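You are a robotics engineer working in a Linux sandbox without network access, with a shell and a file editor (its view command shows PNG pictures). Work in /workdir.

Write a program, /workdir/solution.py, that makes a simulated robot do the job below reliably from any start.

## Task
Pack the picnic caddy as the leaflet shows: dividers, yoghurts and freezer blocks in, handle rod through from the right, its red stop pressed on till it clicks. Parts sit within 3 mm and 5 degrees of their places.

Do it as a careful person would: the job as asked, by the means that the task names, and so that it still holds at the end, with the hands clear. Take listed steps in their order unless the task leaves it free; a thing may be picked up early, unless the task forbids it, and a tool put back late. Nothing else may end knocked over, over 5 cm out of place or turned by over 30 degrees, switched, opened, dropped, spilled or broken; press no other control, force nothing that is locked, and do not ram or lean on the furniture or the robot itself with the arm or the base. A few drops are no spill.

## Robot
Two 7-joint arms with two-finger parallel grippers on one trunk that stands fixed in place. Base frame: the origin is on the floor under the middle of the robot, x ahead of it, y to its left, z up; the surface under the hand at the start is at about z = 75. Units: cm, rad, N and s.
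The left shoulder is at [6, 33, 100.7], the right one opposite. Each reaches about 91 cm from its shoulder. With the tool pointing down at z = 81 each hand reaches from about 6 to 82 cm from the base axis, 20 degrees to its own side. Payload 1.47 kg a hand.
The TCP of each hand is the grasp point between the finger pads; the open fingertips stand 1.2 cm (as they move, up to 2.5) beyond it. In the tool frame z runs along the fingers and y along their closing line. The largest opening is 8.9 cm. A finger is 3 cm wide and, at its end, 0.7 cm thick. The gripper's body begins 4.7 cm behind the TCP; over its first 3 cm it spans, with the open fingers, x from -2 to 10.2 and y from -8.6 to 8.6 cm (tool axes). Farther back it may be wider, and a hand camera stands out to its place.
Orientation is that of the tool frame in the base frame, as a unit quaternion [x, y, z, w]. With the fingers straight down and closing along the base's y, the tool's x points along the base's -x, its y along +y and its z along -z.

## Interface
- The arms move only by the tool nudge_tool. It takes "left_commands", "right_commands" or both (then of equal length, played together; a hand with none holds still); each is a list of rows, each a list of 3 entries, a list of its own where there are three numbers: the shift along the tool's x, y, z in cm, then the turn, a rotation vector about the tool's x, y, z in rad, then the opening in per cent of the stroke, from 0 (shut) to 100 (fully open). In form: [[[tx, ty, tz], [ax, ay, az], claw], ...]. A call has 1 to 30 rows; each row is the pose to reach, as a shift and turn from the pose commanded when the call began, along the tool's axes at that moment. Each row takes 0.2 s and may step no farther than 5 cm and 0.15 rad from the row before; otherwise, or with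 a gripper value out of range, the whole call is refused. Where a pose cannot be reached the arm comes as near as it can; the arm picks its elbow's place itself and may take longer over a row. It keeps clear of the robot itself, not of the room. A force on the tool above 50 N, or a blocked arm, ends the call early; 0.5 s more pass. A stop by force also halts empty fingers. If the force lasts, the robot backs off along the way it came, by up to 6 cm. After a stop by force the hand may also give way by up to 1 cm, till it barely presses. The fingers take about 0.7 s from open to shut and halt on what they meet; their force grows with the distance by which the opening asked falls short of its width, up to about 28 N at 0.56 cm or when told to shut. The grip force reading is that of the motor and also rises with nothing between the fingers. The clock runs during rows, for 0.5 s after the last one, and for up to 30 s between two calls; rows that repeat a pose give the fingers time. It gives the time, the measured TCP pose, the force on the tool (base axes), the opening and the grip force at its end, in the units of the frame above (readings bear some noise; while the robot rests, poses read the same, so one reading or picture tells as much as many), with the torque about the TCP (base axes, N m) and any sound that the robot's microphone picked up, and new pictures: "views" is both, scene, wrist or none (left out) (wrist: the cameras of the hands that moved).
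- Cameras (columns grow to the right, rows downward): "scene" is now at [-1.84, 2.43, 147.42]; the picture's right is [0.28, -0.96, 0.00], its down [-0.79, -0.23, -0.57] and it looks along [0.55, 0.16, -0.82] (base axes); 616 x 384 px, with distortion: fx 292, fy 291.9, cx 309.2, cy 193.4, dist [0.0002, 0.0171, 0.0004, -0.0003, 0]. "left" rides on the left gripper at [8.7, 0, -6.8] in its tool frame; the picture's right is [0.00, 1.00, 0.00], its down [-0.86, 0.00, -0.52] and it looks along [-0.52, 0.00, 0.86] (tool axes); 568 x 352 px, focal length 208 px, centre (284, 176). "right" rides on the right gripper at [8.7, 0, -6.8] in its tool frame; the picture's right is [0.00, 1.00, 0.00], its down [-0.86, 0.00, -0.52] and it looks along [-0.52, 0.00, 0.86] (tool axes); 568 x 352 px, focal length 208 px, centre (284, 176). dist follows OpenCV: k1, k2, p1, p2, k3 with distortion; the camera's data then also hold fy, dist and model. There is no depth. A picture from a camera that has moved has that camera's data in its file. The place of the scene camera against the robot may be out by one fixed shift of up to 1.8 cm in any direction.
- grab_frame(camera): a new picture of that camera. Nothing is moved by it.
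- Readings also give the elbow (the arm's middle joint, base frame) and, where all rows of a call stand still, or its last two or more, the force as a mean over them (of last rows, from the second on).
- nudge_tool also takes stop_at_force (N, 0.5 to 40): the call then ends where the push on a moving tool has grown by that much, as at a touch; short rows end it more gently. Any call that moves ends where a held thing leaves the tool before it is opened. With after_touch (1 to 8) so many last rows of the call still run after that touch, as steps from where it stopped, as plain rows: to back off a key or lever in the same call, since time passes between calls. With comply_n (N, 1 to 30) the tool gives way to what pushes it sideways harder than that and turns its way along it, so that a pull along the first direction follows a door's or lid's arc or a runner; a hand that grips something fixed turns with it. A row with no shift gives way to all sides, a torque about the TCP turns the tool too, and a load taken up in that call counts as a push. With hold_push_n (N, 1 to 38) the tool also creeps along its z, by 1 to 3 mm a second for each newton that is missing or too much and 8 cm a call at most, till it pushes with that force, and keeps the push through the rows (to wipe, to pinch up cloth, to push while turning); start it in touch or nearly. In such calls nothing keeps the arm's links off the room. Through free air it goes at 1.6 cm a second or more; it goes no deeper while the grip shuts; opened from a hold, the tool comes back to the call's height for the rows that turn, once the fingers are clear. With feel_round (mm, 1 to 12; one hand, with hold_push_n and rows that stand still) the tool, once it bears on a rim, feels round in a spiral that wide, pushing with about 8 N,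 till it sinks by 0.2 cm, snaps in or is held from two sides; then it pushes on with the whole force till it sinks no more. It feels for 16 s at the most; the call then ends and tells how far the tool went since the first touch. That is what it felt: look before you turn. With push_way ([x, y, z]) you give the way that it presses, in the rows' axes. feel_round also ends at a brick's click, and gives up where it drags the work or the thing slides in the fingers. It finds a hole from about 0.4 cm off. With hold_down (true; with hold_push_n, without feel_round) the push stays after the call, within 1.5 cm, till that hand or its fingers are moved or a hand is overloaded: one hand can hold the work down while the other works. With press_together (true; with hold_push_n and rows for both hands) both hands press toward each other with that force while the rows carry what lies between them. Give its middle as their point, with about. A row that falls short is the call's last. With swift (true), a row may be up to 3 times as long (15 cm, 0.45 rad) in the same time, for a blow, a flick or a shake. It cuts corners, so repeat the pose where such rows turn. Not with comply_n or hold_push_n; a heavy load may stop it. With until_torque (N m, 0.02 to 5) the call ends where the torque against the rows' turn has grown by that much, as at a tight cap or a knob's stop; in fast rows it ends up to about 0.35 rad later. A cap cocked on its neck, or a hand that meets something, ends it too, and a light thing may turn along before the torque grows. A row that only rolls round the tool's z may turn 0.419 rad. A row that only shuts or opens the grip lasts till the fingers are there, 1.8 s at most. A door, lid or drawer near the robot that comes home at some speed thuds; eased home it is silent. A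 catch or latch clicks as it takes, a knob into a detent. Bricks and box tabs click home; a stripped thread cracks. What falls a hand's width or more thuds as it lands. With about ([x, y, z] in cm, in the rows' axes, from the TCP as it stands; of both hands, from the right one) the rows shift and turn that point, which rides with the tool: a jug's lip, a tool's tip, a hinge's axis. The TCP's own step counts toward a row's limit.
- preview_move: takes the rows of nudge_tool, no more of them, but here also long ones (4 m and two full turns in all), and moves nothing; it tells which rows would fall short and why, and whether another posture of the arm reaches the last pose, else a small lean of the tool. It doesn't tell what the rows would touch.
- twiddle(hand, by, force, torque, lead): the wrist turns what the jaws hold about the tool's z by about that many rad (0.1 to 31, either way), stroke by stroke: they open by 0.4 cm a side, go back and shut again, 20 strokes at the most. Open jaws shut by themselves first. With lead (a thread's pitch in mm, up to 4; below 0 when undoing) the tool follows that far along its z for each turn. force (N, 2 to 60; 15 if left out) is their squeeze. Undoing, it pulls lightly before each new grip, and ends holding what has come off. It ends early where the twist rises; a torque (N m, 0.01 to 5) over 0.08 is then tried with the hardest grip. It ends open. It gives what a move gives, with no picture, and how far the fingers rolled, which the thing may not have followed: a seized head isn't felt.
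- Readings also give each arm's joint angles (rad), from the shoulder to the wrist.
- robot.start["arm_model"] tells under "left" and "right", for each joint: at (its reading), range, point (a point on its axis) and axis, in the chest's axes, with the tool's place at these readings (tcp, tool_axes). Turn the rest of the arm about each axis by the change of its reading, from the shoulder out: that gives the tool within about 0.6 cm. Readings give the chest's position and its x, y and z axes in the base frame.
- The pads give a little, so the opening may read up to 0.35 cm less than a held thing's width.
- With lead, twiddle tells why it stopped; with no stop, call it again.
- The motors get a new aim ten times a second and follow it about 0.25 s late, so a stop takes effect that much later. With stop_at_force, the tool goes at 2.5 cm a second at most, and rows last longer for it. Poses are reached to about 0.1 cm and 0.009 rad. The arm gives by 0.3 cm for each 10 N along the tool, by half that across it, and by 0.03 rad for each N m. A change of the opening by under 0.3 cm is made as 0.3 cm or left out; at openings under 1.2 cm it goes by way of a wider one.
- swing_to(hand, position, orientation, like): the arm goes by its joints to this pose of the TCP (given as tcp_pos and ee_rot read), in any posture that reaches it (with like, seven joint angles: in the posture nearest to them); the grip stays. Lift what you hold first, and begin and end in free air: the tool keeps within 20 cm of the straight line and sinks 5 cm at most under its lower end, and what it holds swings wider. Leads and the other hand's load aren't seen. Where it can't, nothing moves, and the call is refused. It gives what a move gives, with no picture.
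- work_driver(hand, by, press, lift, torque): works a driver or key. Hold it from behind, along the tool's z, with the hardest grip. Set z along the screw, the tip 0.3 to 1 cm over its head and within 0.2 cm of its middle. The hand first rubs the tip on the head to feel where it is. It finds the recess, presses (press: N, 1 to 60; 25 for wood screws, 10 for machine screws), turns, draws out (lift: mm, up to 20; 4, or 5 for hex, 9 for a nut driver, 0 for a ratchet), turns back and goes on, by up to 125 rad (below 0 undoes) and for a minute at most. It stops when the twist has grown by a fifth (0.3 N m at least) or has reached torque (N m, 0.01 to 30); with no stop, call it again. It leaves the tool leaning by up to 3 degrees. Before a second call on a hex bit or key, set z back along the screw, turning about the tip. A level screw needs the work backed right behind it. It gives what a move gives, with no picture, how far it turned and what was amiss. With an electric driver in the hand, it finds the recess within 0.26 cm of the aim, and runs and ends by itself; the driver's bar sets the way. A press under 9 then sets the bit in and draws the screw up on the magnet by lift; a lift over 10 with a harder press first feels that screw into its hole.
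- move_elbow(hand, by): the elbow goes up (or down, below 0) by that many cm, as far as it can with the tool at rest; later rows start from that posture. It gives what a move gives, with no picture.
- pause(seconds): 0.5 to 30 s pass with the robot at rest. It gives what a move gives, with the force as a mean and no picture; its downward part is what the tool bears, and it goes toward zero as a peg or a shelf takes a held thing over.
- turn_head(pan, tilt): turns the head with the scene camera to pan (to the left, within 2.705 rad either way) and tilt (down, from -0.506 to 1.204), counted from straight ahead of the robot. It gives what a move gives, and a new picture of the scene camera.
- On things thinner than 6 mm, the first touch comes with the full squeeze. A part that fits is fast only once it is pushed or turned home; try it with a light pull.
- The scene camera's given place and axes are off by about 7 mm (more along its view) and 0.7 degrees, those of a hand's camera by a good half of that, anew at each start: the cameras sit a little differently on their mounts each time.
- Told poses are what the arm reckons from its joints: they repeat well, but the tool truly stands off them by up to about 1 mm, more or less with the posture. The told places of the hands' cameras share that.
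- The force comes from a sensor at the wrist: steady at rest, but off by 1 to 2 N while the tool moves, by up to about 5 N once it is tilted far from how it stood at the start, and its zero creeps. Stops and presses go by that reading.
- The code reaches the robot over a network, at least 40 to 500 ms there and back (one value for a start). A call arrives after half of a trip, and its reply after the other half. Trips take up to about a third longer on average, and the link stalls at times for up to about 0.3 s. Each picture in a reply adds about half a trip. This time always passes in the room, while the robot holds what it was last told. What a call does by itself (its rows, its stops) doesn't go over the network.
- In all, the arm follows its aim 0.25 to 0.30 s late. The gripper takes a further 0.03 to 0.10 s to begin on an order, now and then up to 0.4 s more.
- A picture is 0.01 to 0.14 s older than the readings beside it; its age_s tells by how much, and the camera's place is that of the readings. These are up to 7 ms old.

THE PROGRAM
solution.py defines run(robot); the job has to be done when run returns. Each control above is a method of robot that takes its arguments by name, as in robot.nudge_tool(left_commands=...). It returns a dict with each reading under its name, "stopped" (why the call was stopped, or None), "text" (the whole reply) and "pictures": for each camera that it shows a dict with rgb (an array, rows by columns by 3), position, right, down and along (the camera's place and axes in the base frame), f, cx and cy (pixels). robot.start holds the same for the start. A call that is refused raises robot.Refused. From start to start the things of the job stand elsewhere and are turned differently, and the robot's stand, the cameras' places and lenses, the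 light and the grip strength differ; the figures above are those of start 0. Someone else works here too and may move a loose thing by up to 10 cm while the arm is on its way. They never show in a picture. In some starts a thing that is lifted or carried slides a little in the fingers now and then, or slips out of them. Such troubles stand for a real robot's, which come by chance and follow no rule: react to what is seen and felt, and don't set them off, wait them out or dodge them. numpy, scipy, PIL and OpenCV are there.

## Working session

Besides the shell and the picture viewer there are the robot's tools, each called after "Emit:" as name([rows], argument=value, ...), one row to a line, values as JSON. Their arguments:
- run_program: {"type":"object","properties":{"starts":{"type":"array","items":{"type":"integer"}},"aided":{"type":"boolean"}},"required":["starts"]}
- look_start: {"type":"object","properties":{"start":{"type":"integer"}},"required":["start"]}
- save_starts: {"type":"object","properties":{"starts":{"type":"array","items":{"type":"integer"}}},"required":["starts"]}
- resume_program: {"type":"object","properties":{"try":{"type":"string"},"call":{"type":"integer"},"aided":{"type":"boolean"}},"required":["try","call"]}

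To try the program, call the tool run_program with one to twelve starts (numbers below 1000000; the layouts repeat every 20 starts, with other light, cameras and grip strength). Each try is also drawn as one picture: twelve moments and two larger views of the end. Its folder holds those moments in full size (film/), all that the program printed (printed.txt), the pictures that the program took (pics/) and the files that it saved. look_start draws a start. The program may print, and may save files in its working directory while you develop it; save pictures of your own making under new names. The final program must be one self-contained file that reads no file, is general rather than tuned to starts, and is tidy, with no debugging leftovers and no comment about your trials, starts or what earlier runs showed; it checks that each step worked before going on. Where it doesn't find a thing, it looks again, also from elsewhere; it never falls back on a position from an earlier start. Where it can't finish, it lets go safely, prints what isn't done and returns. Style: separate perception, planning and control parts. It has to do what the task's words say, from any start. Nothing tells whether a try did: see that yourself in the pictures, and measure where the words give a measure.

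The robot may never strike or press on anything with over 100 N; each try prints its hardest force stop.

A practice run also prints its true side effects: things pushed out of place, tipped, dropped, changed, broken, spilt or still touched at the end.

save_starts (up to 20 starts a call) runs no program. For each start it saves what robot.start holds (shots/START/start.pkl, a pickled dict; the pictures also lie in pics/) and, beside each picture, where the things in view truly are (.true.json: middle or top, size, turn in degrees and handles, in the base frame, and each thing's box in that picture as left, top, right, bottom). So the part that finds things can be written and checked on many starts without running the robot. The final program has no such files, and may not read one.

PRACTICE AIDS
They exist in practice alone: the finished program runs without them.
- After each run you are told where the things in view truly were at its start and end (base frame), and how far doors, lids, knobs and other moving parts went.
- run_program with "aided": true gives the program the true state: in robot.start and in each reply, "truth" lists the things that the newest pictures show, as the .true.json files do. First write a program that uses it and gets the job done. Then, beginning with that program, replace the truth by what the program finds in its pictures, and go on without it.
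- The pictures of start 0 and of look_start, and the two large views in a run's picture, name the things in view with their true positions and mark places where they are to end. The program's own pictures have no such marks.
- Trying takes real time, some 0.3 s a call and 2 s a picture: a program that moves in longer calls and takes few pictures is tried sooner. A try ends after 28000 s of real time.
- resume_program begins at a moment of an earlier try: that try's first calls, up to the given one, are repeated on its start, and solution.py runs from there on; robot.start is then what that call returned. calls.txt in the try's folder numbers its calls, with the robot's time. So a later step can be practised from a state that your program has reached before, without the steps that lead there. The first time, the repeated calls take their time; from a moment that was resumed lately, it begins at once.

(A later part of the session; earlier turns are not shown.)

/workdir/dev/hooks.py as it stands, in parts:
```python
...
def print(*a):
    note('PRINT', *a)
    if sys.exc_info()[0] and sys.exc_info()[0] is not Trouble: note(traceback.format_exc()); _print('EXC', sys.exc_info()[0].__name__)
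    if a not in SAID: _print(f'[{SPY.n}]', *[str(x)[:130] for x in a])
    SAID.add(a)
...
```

```bash
cd /workdir && cp solution.py old/final_075.py && cmp solution.py runs/075_start1087/solution.py && echo "solution.py = tested build" && python dev/measure.py <<'EOF'
1072; 48.2 8.6 -91; 48.2 8.7; 48.2 3.0; 48.3 14.3; 48.2 8.7; 48.2 8.5; 51.2 17.2; 51.1 5.9; 51.0 0.2; 45.4 5.9 -91; 45.6 17.2; 45.5 11.6; 45.3 0.1; 51.2 11.5 -93; 48.4 21.7
1073; 47.5 7.2 -90; 47.5 7.2; 47.5 1.5; 47.5 12.9; 47.5 7.2; 47.5 7.0; 50.3 15.7; 50.3 4.4; 50.4 -1.3; 44.7 4.3 -90; 44.7 15.5; 44.7 10.0; 44.8 -1.3; 50.3 9.9 -89; 47.5 20.2
1074; 39.8 7.2 -90; 39.8 12.9; 39.9 7.2; 39.9 1.5; 39.9 7.2; 39.8 7.0; 42.6 15.6; 42.8 4.3; 42.7 -1.5; 42.7 10.0 -90; 37.1 15.8; 37.1 10.0; 37.1 -1.3; 37.0 4.4 -89; 39.8 20.2
1075; 59.4 11.2 -92; 59.4 11.2; 59.6 16.8; 59.3 5.5; 59.5 11.1; 59.4 11.0; 62.6 19.6; 62.2 8.3; 62.0 2.7; 56.5 8.5 -91; 57.0 19.8; 56.7 14.0; 56.3 2.8; 62.5 14.0 -94; 59.9 24.2
1076; 39.5 15.7 -90; 39.5 21.4; 39.5 10.0; 39.5 15.7; 39.5 15.7; 39.5 15.5; 42.3 24.3; 42.3 13.0; 42.4 7.2; 42.5 18.6 -91; 36.6 24.2; 36.7 18.6; 36.8 7.2; 36.7 13.0 -89; 39.4 28.7
1077; 43.3 5.1 -88; 43.3 5.1; 43.2 10.7; 43.5 -0.6; 43.3 5.1; 43.3 4.9; 46.1 13.7; 46.2 2.4; 46.5 -3.4; 46.1 8.0 -88; 40.4 13.4; 40.5 7.9; 40.7 -3.5; 40.6 2.2 -87; 42.9 18.1
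1078; 53.3 15.2 -90; 53.3 15.2; 53.4 20.9; 53.3 9.5; 53.3 15.2; 53.3 15.0; 56.3 23.6; 56.1 12.2; 56.1 6.6; 50.5 12.5 -90; 50.6 23.7; 50.5 18.1; 50.4 6.6; 56.2 18.0 -91; 53.4 28.2
1079; 47.7 5.3 -90; 47.7 -0.4; 47.7 11.0; 47.7 5.3; 47.7 5.3; 47.7 5.1; 50.6 13.7; 50.6 2.4; 50.6 -3.3; 50.6 8.2 -92; 44.9 13.9; 44.9 8.1; 44.9 -3.1; 44.9 2.6 -88; 47.7 18.3
1080; 44.0 18.5 -91; 44.0 18.5; 44.2 24.2; 43.9 12.8; 44.1 18.5; 44.0 18.4; 46.9 15.7; 47.2 27.1; 46.8 10.1; 41.2 15.8 -89; 41.3 21.4; 41.3 27.1; 41.0 10.2; 47.0 21.3 -91; 44.3 31.6
1082; 60.4 9.9 -89; 60.4 9.9; 60.3 15.6; 60.6 4.2; 60.4 10.0; 60.4 9.8; 63.1 18.6; 63.2 7.1; 63.6 1.4; 63.1 12.8 -89; 57.5 18.4; 57.5 12.7; 57.8 1.3; 57.7 7.1 -89; 60.1 23.0
1084; 58.8 19.6 -89; 58.8 19.6; 58.7 25.3; 58.9 13.9; 58.9 19.6; 58.8 19.4; 61.6 28.1; 61.8 16.8; 61.9 11.2; 56.0 16.9 -89; 56.0 22.4; 55.9 28.0; 56.1 11.0; 61.8 22.6 -91; 58.6 32.6
1087; 59.8 11.3 -95; 59.8 11.3; 60.3 16.9; 59.2 5.6; 59.8 11.2; 59.8 11.1; 63.3 19.4; 62.3 8.2; 61.8 2.6; 56.7 8.8 -96; 57.8 19.9; 57.3 14.4; 56.2 3.1; 62.9 13.9 -93; 61.0 24.3
EOF
python - <<'EOF'
from PIL import Image, ImageDraw
import glob, os
ds = sorted(glob.glob('runs/075_start*'))
W = Image.new('RGB', (568*3, 352*4))
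for i, d in enumerate(ds):
    f = [f for f in sorted(glob.glob(d + '/pics/*.png')) if 'scene' not in f][-1]
    im = Image.open(f).convert('RGB').resize((568, 352)); ImageDraw.Draw(im).text((4, 4), d[-4:], fill=(255, 0, 0)); W.paste(im, (568*(i%3), 352*(i//3)))
W.save('/tmp/ends.png')
W = Image.new('RGB', (616*3, 384*4)); i = 0
for s in (1073, 1074, 1076, 1077, 1082, 1087):
    fs = sorted(glob.glob(f'runs/075_start{s}/pics/*scene.png')); print(s, [os.path.basename(f)[:3] for f in fs])
    for f in (fs[2], fs[4] if s == 1077 else fs[3]):
        im = Image.open(f).convert('RGB'); ImageDraw.Draw(im).text((4, 4), f'{s} {os.path.basename(f)}', fill=(255, 0, 0))
        k = i // 2; W.paste(im, (616*(k%3), 384*(2*(k//3) + i%2))); i += 1
W.save('/tmp/troubles.png')
EOF
```

```text
solution.py = tested build
1072 yaw -90.8 all places worst S:0.11 L:0.10 G:0.21 O:0.16 B:0.16 R:0.06 T:0.10 block turn [0.2 2.2]
1073 yaw -90.0 all places worst S:0.02 L:0.00 G:0.06 O:0.22 B:0.15 R:0.16 T:0.20 block turn [0. 1.]
1074 yaw -89.9 all places worst S:0.10 L:0.10 G:0.19 O:0.18 B:0.08 R:0.16 T:0.20 block turn [0.1 0.9]
1075 yaw -92.0 all places worst S:0.10 L:0.14 G:0.13 O:0.14 B:0.17 R:0.16 T:0.20 block turn [1. 2.]
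1076 yaw -89.7 all places worst S:0.04 L:0.00 G:0.14 O:0.10 B:0.18 R:0.16 T:0.20 block turn [1.3 0.7]
1077 yaw -88.3 all places worst S:0.10 L:0.00 G:0.21 O:0.23 B:0.06 R:0.16 T:0.19 block turn [0.3 1.3]
1078 yaw -90.5 all places worst S:0.05 L:0.00 G:0.14 O:0.11 B:0.13 R:0.16 T:0.20 block turn [0.5 0.5]
1079 yaw -90.0 all places worst S:0.02 L:0.00 G:0.13 O:0.13 B:0.15 R:0.16 T:0.20 block turn [2. 2.]
1080 yaw -91.4 all places worst S:0.06 L:0.10 G:0.25 O:0.16 B:0.13 R:0.06 T:0.10 block turn [2.4 0.4]
1082 yaw -88.6 all places worst S:0.06 L:0.10 G:0.16 O:0.16 B:0.13 R:0.06 T:0.10 block turn [0.4 0.4]
1084 yaw -89.1 all places worst S:0.02 L:0.10 G:0.15 O:0.10 B:0.24 R:0.16 T:0.20 block turn [0.1 1.9]
1087 yaw -95.4 all places worst S:0.08 L:0.10 G:0.17 O:0.15 B:0.06 R:0.16 T:0.15 block turn [0.6 2.4]
1073 ['000', '001', '031', '039', '049', '084']
1074 ['000', '001', '031', '147']
1076 ['000', '001', '031', '039', '063']
1077 ['000', '001', '032', '053', '072', '095']
1082 ['000', '001', '031', '149']
1087 ['000', '001', '031', '483']
```

View /tmp/ends.png

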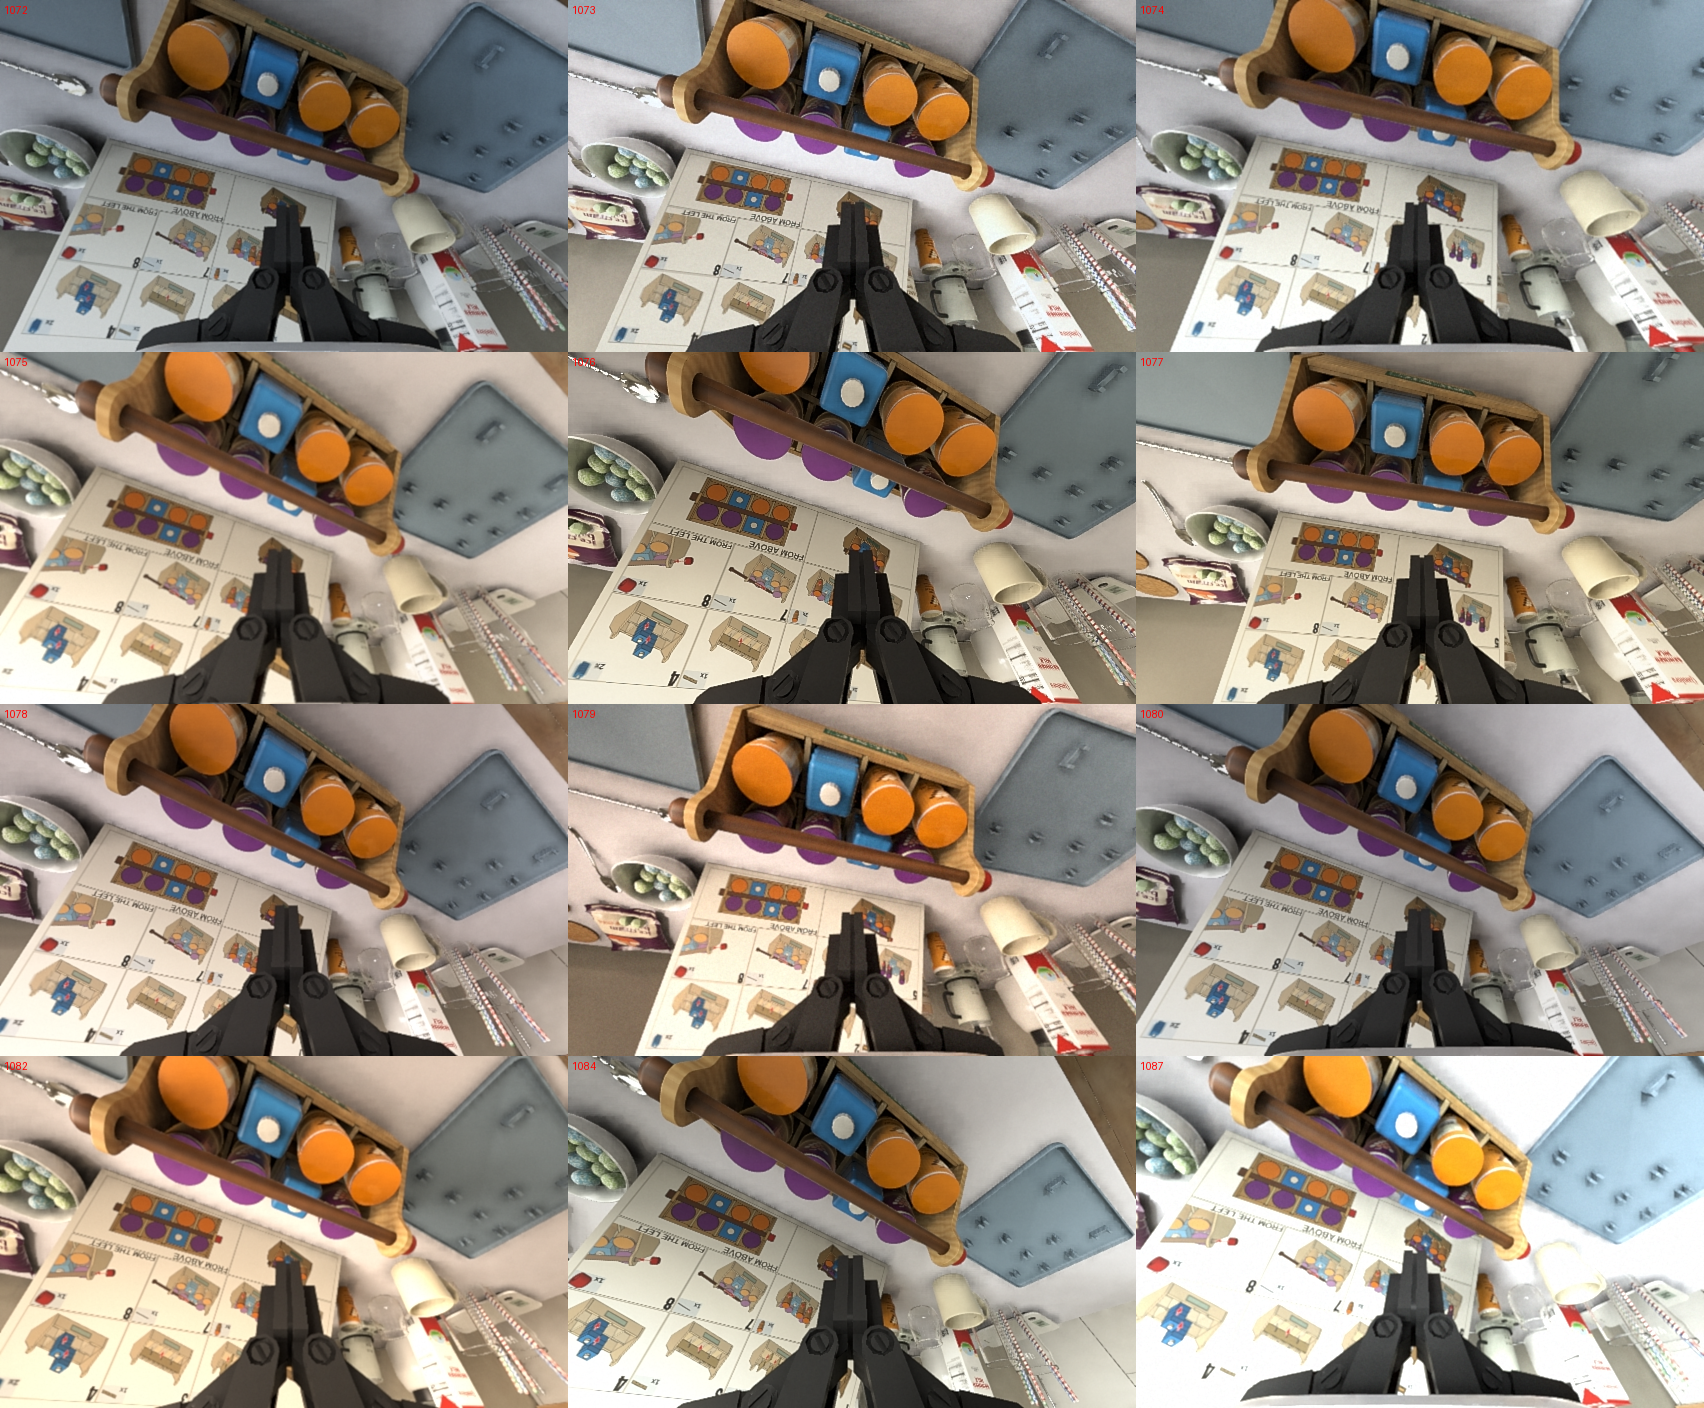

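View /tmp/troubles.png

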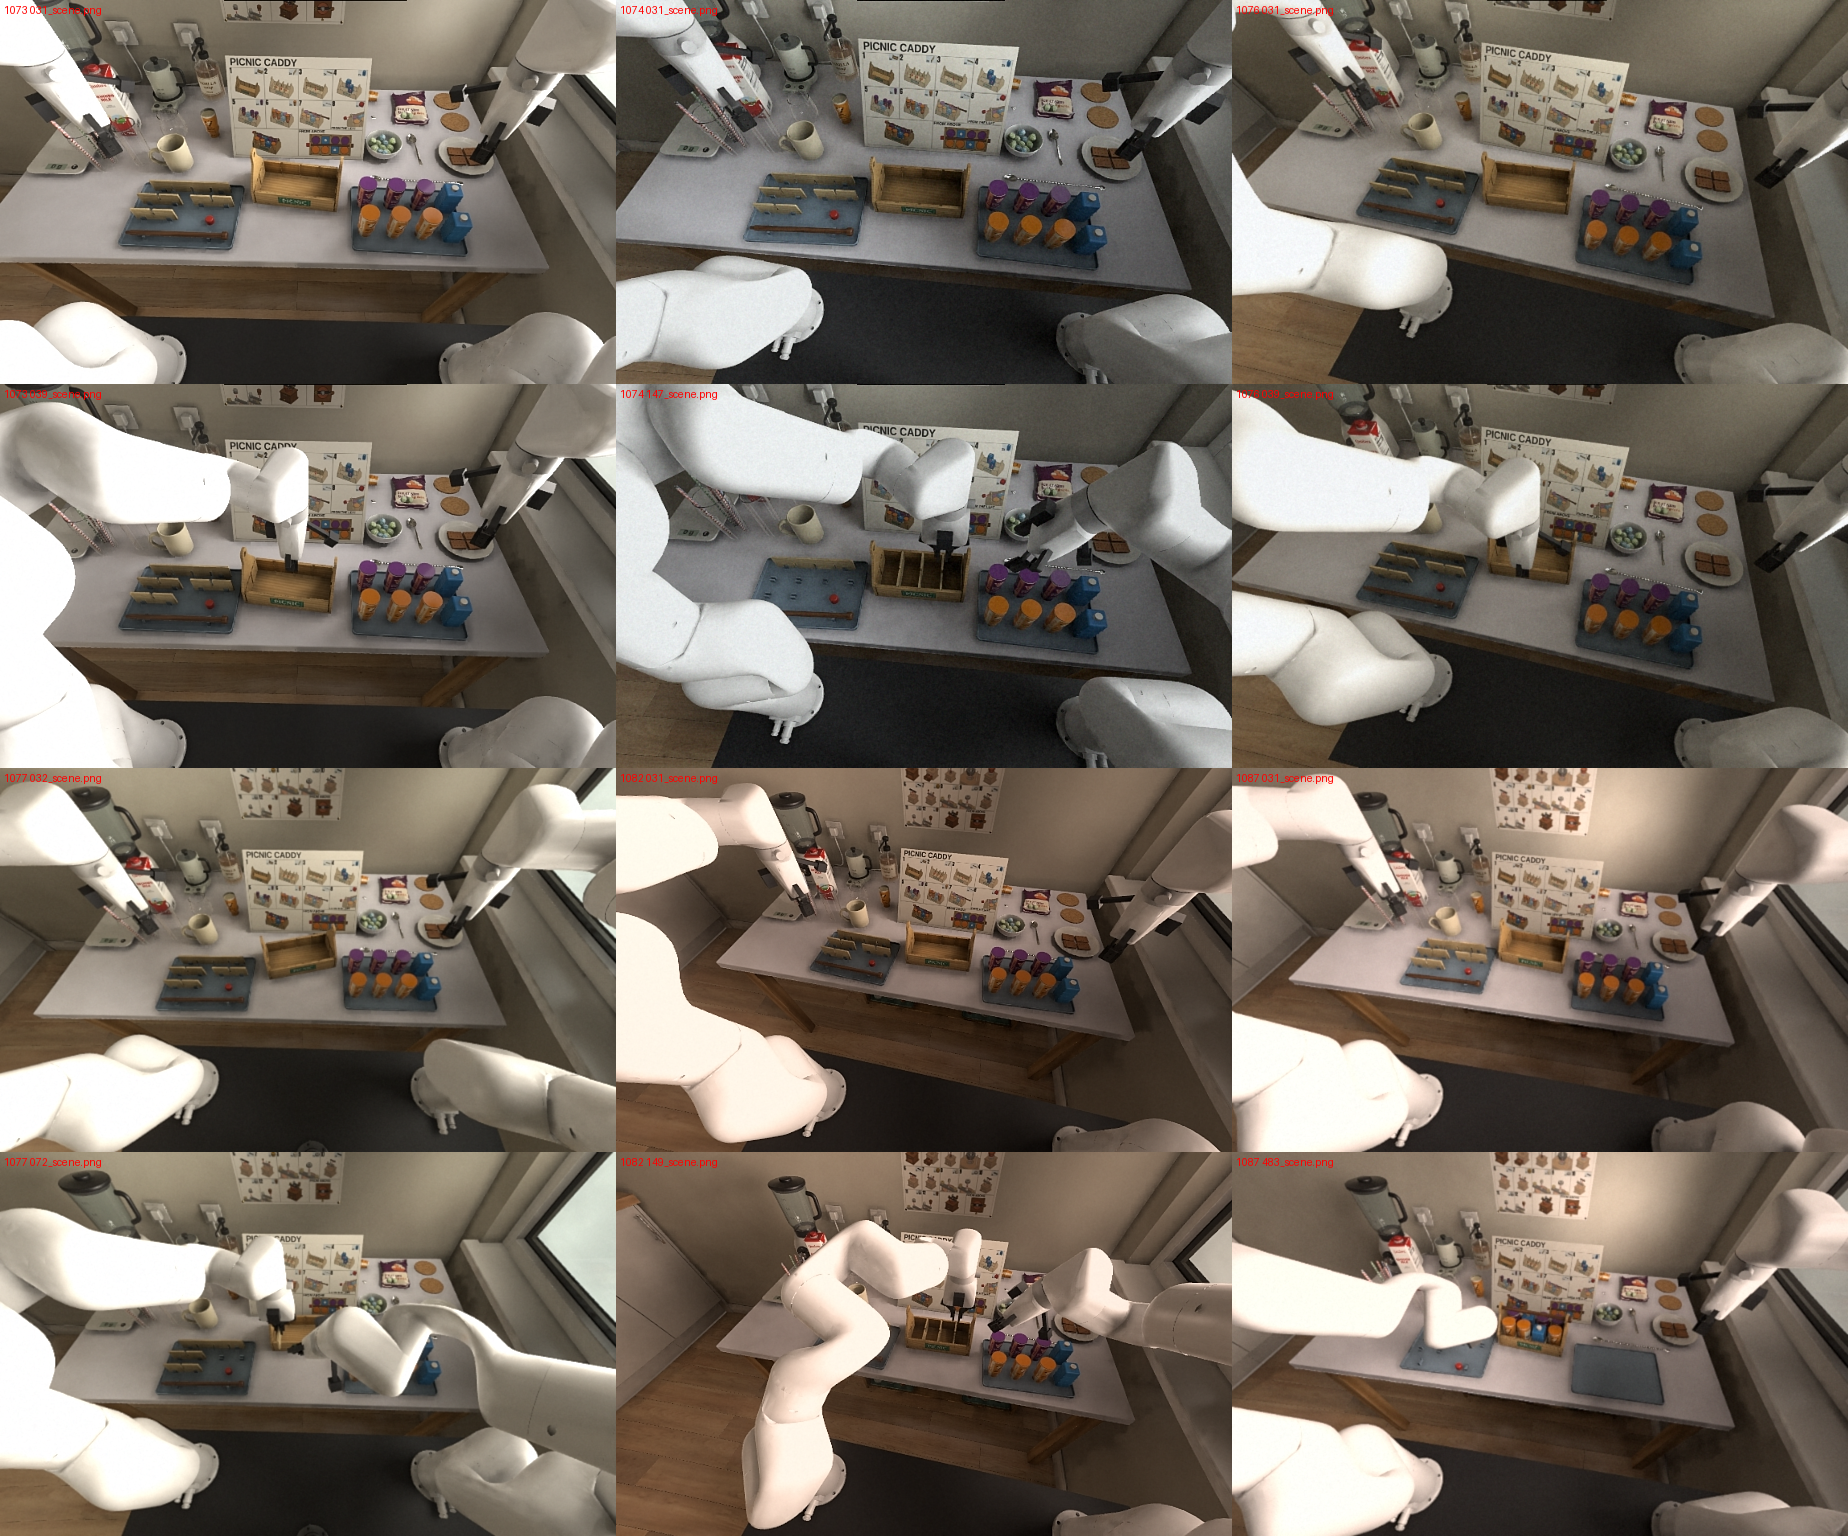

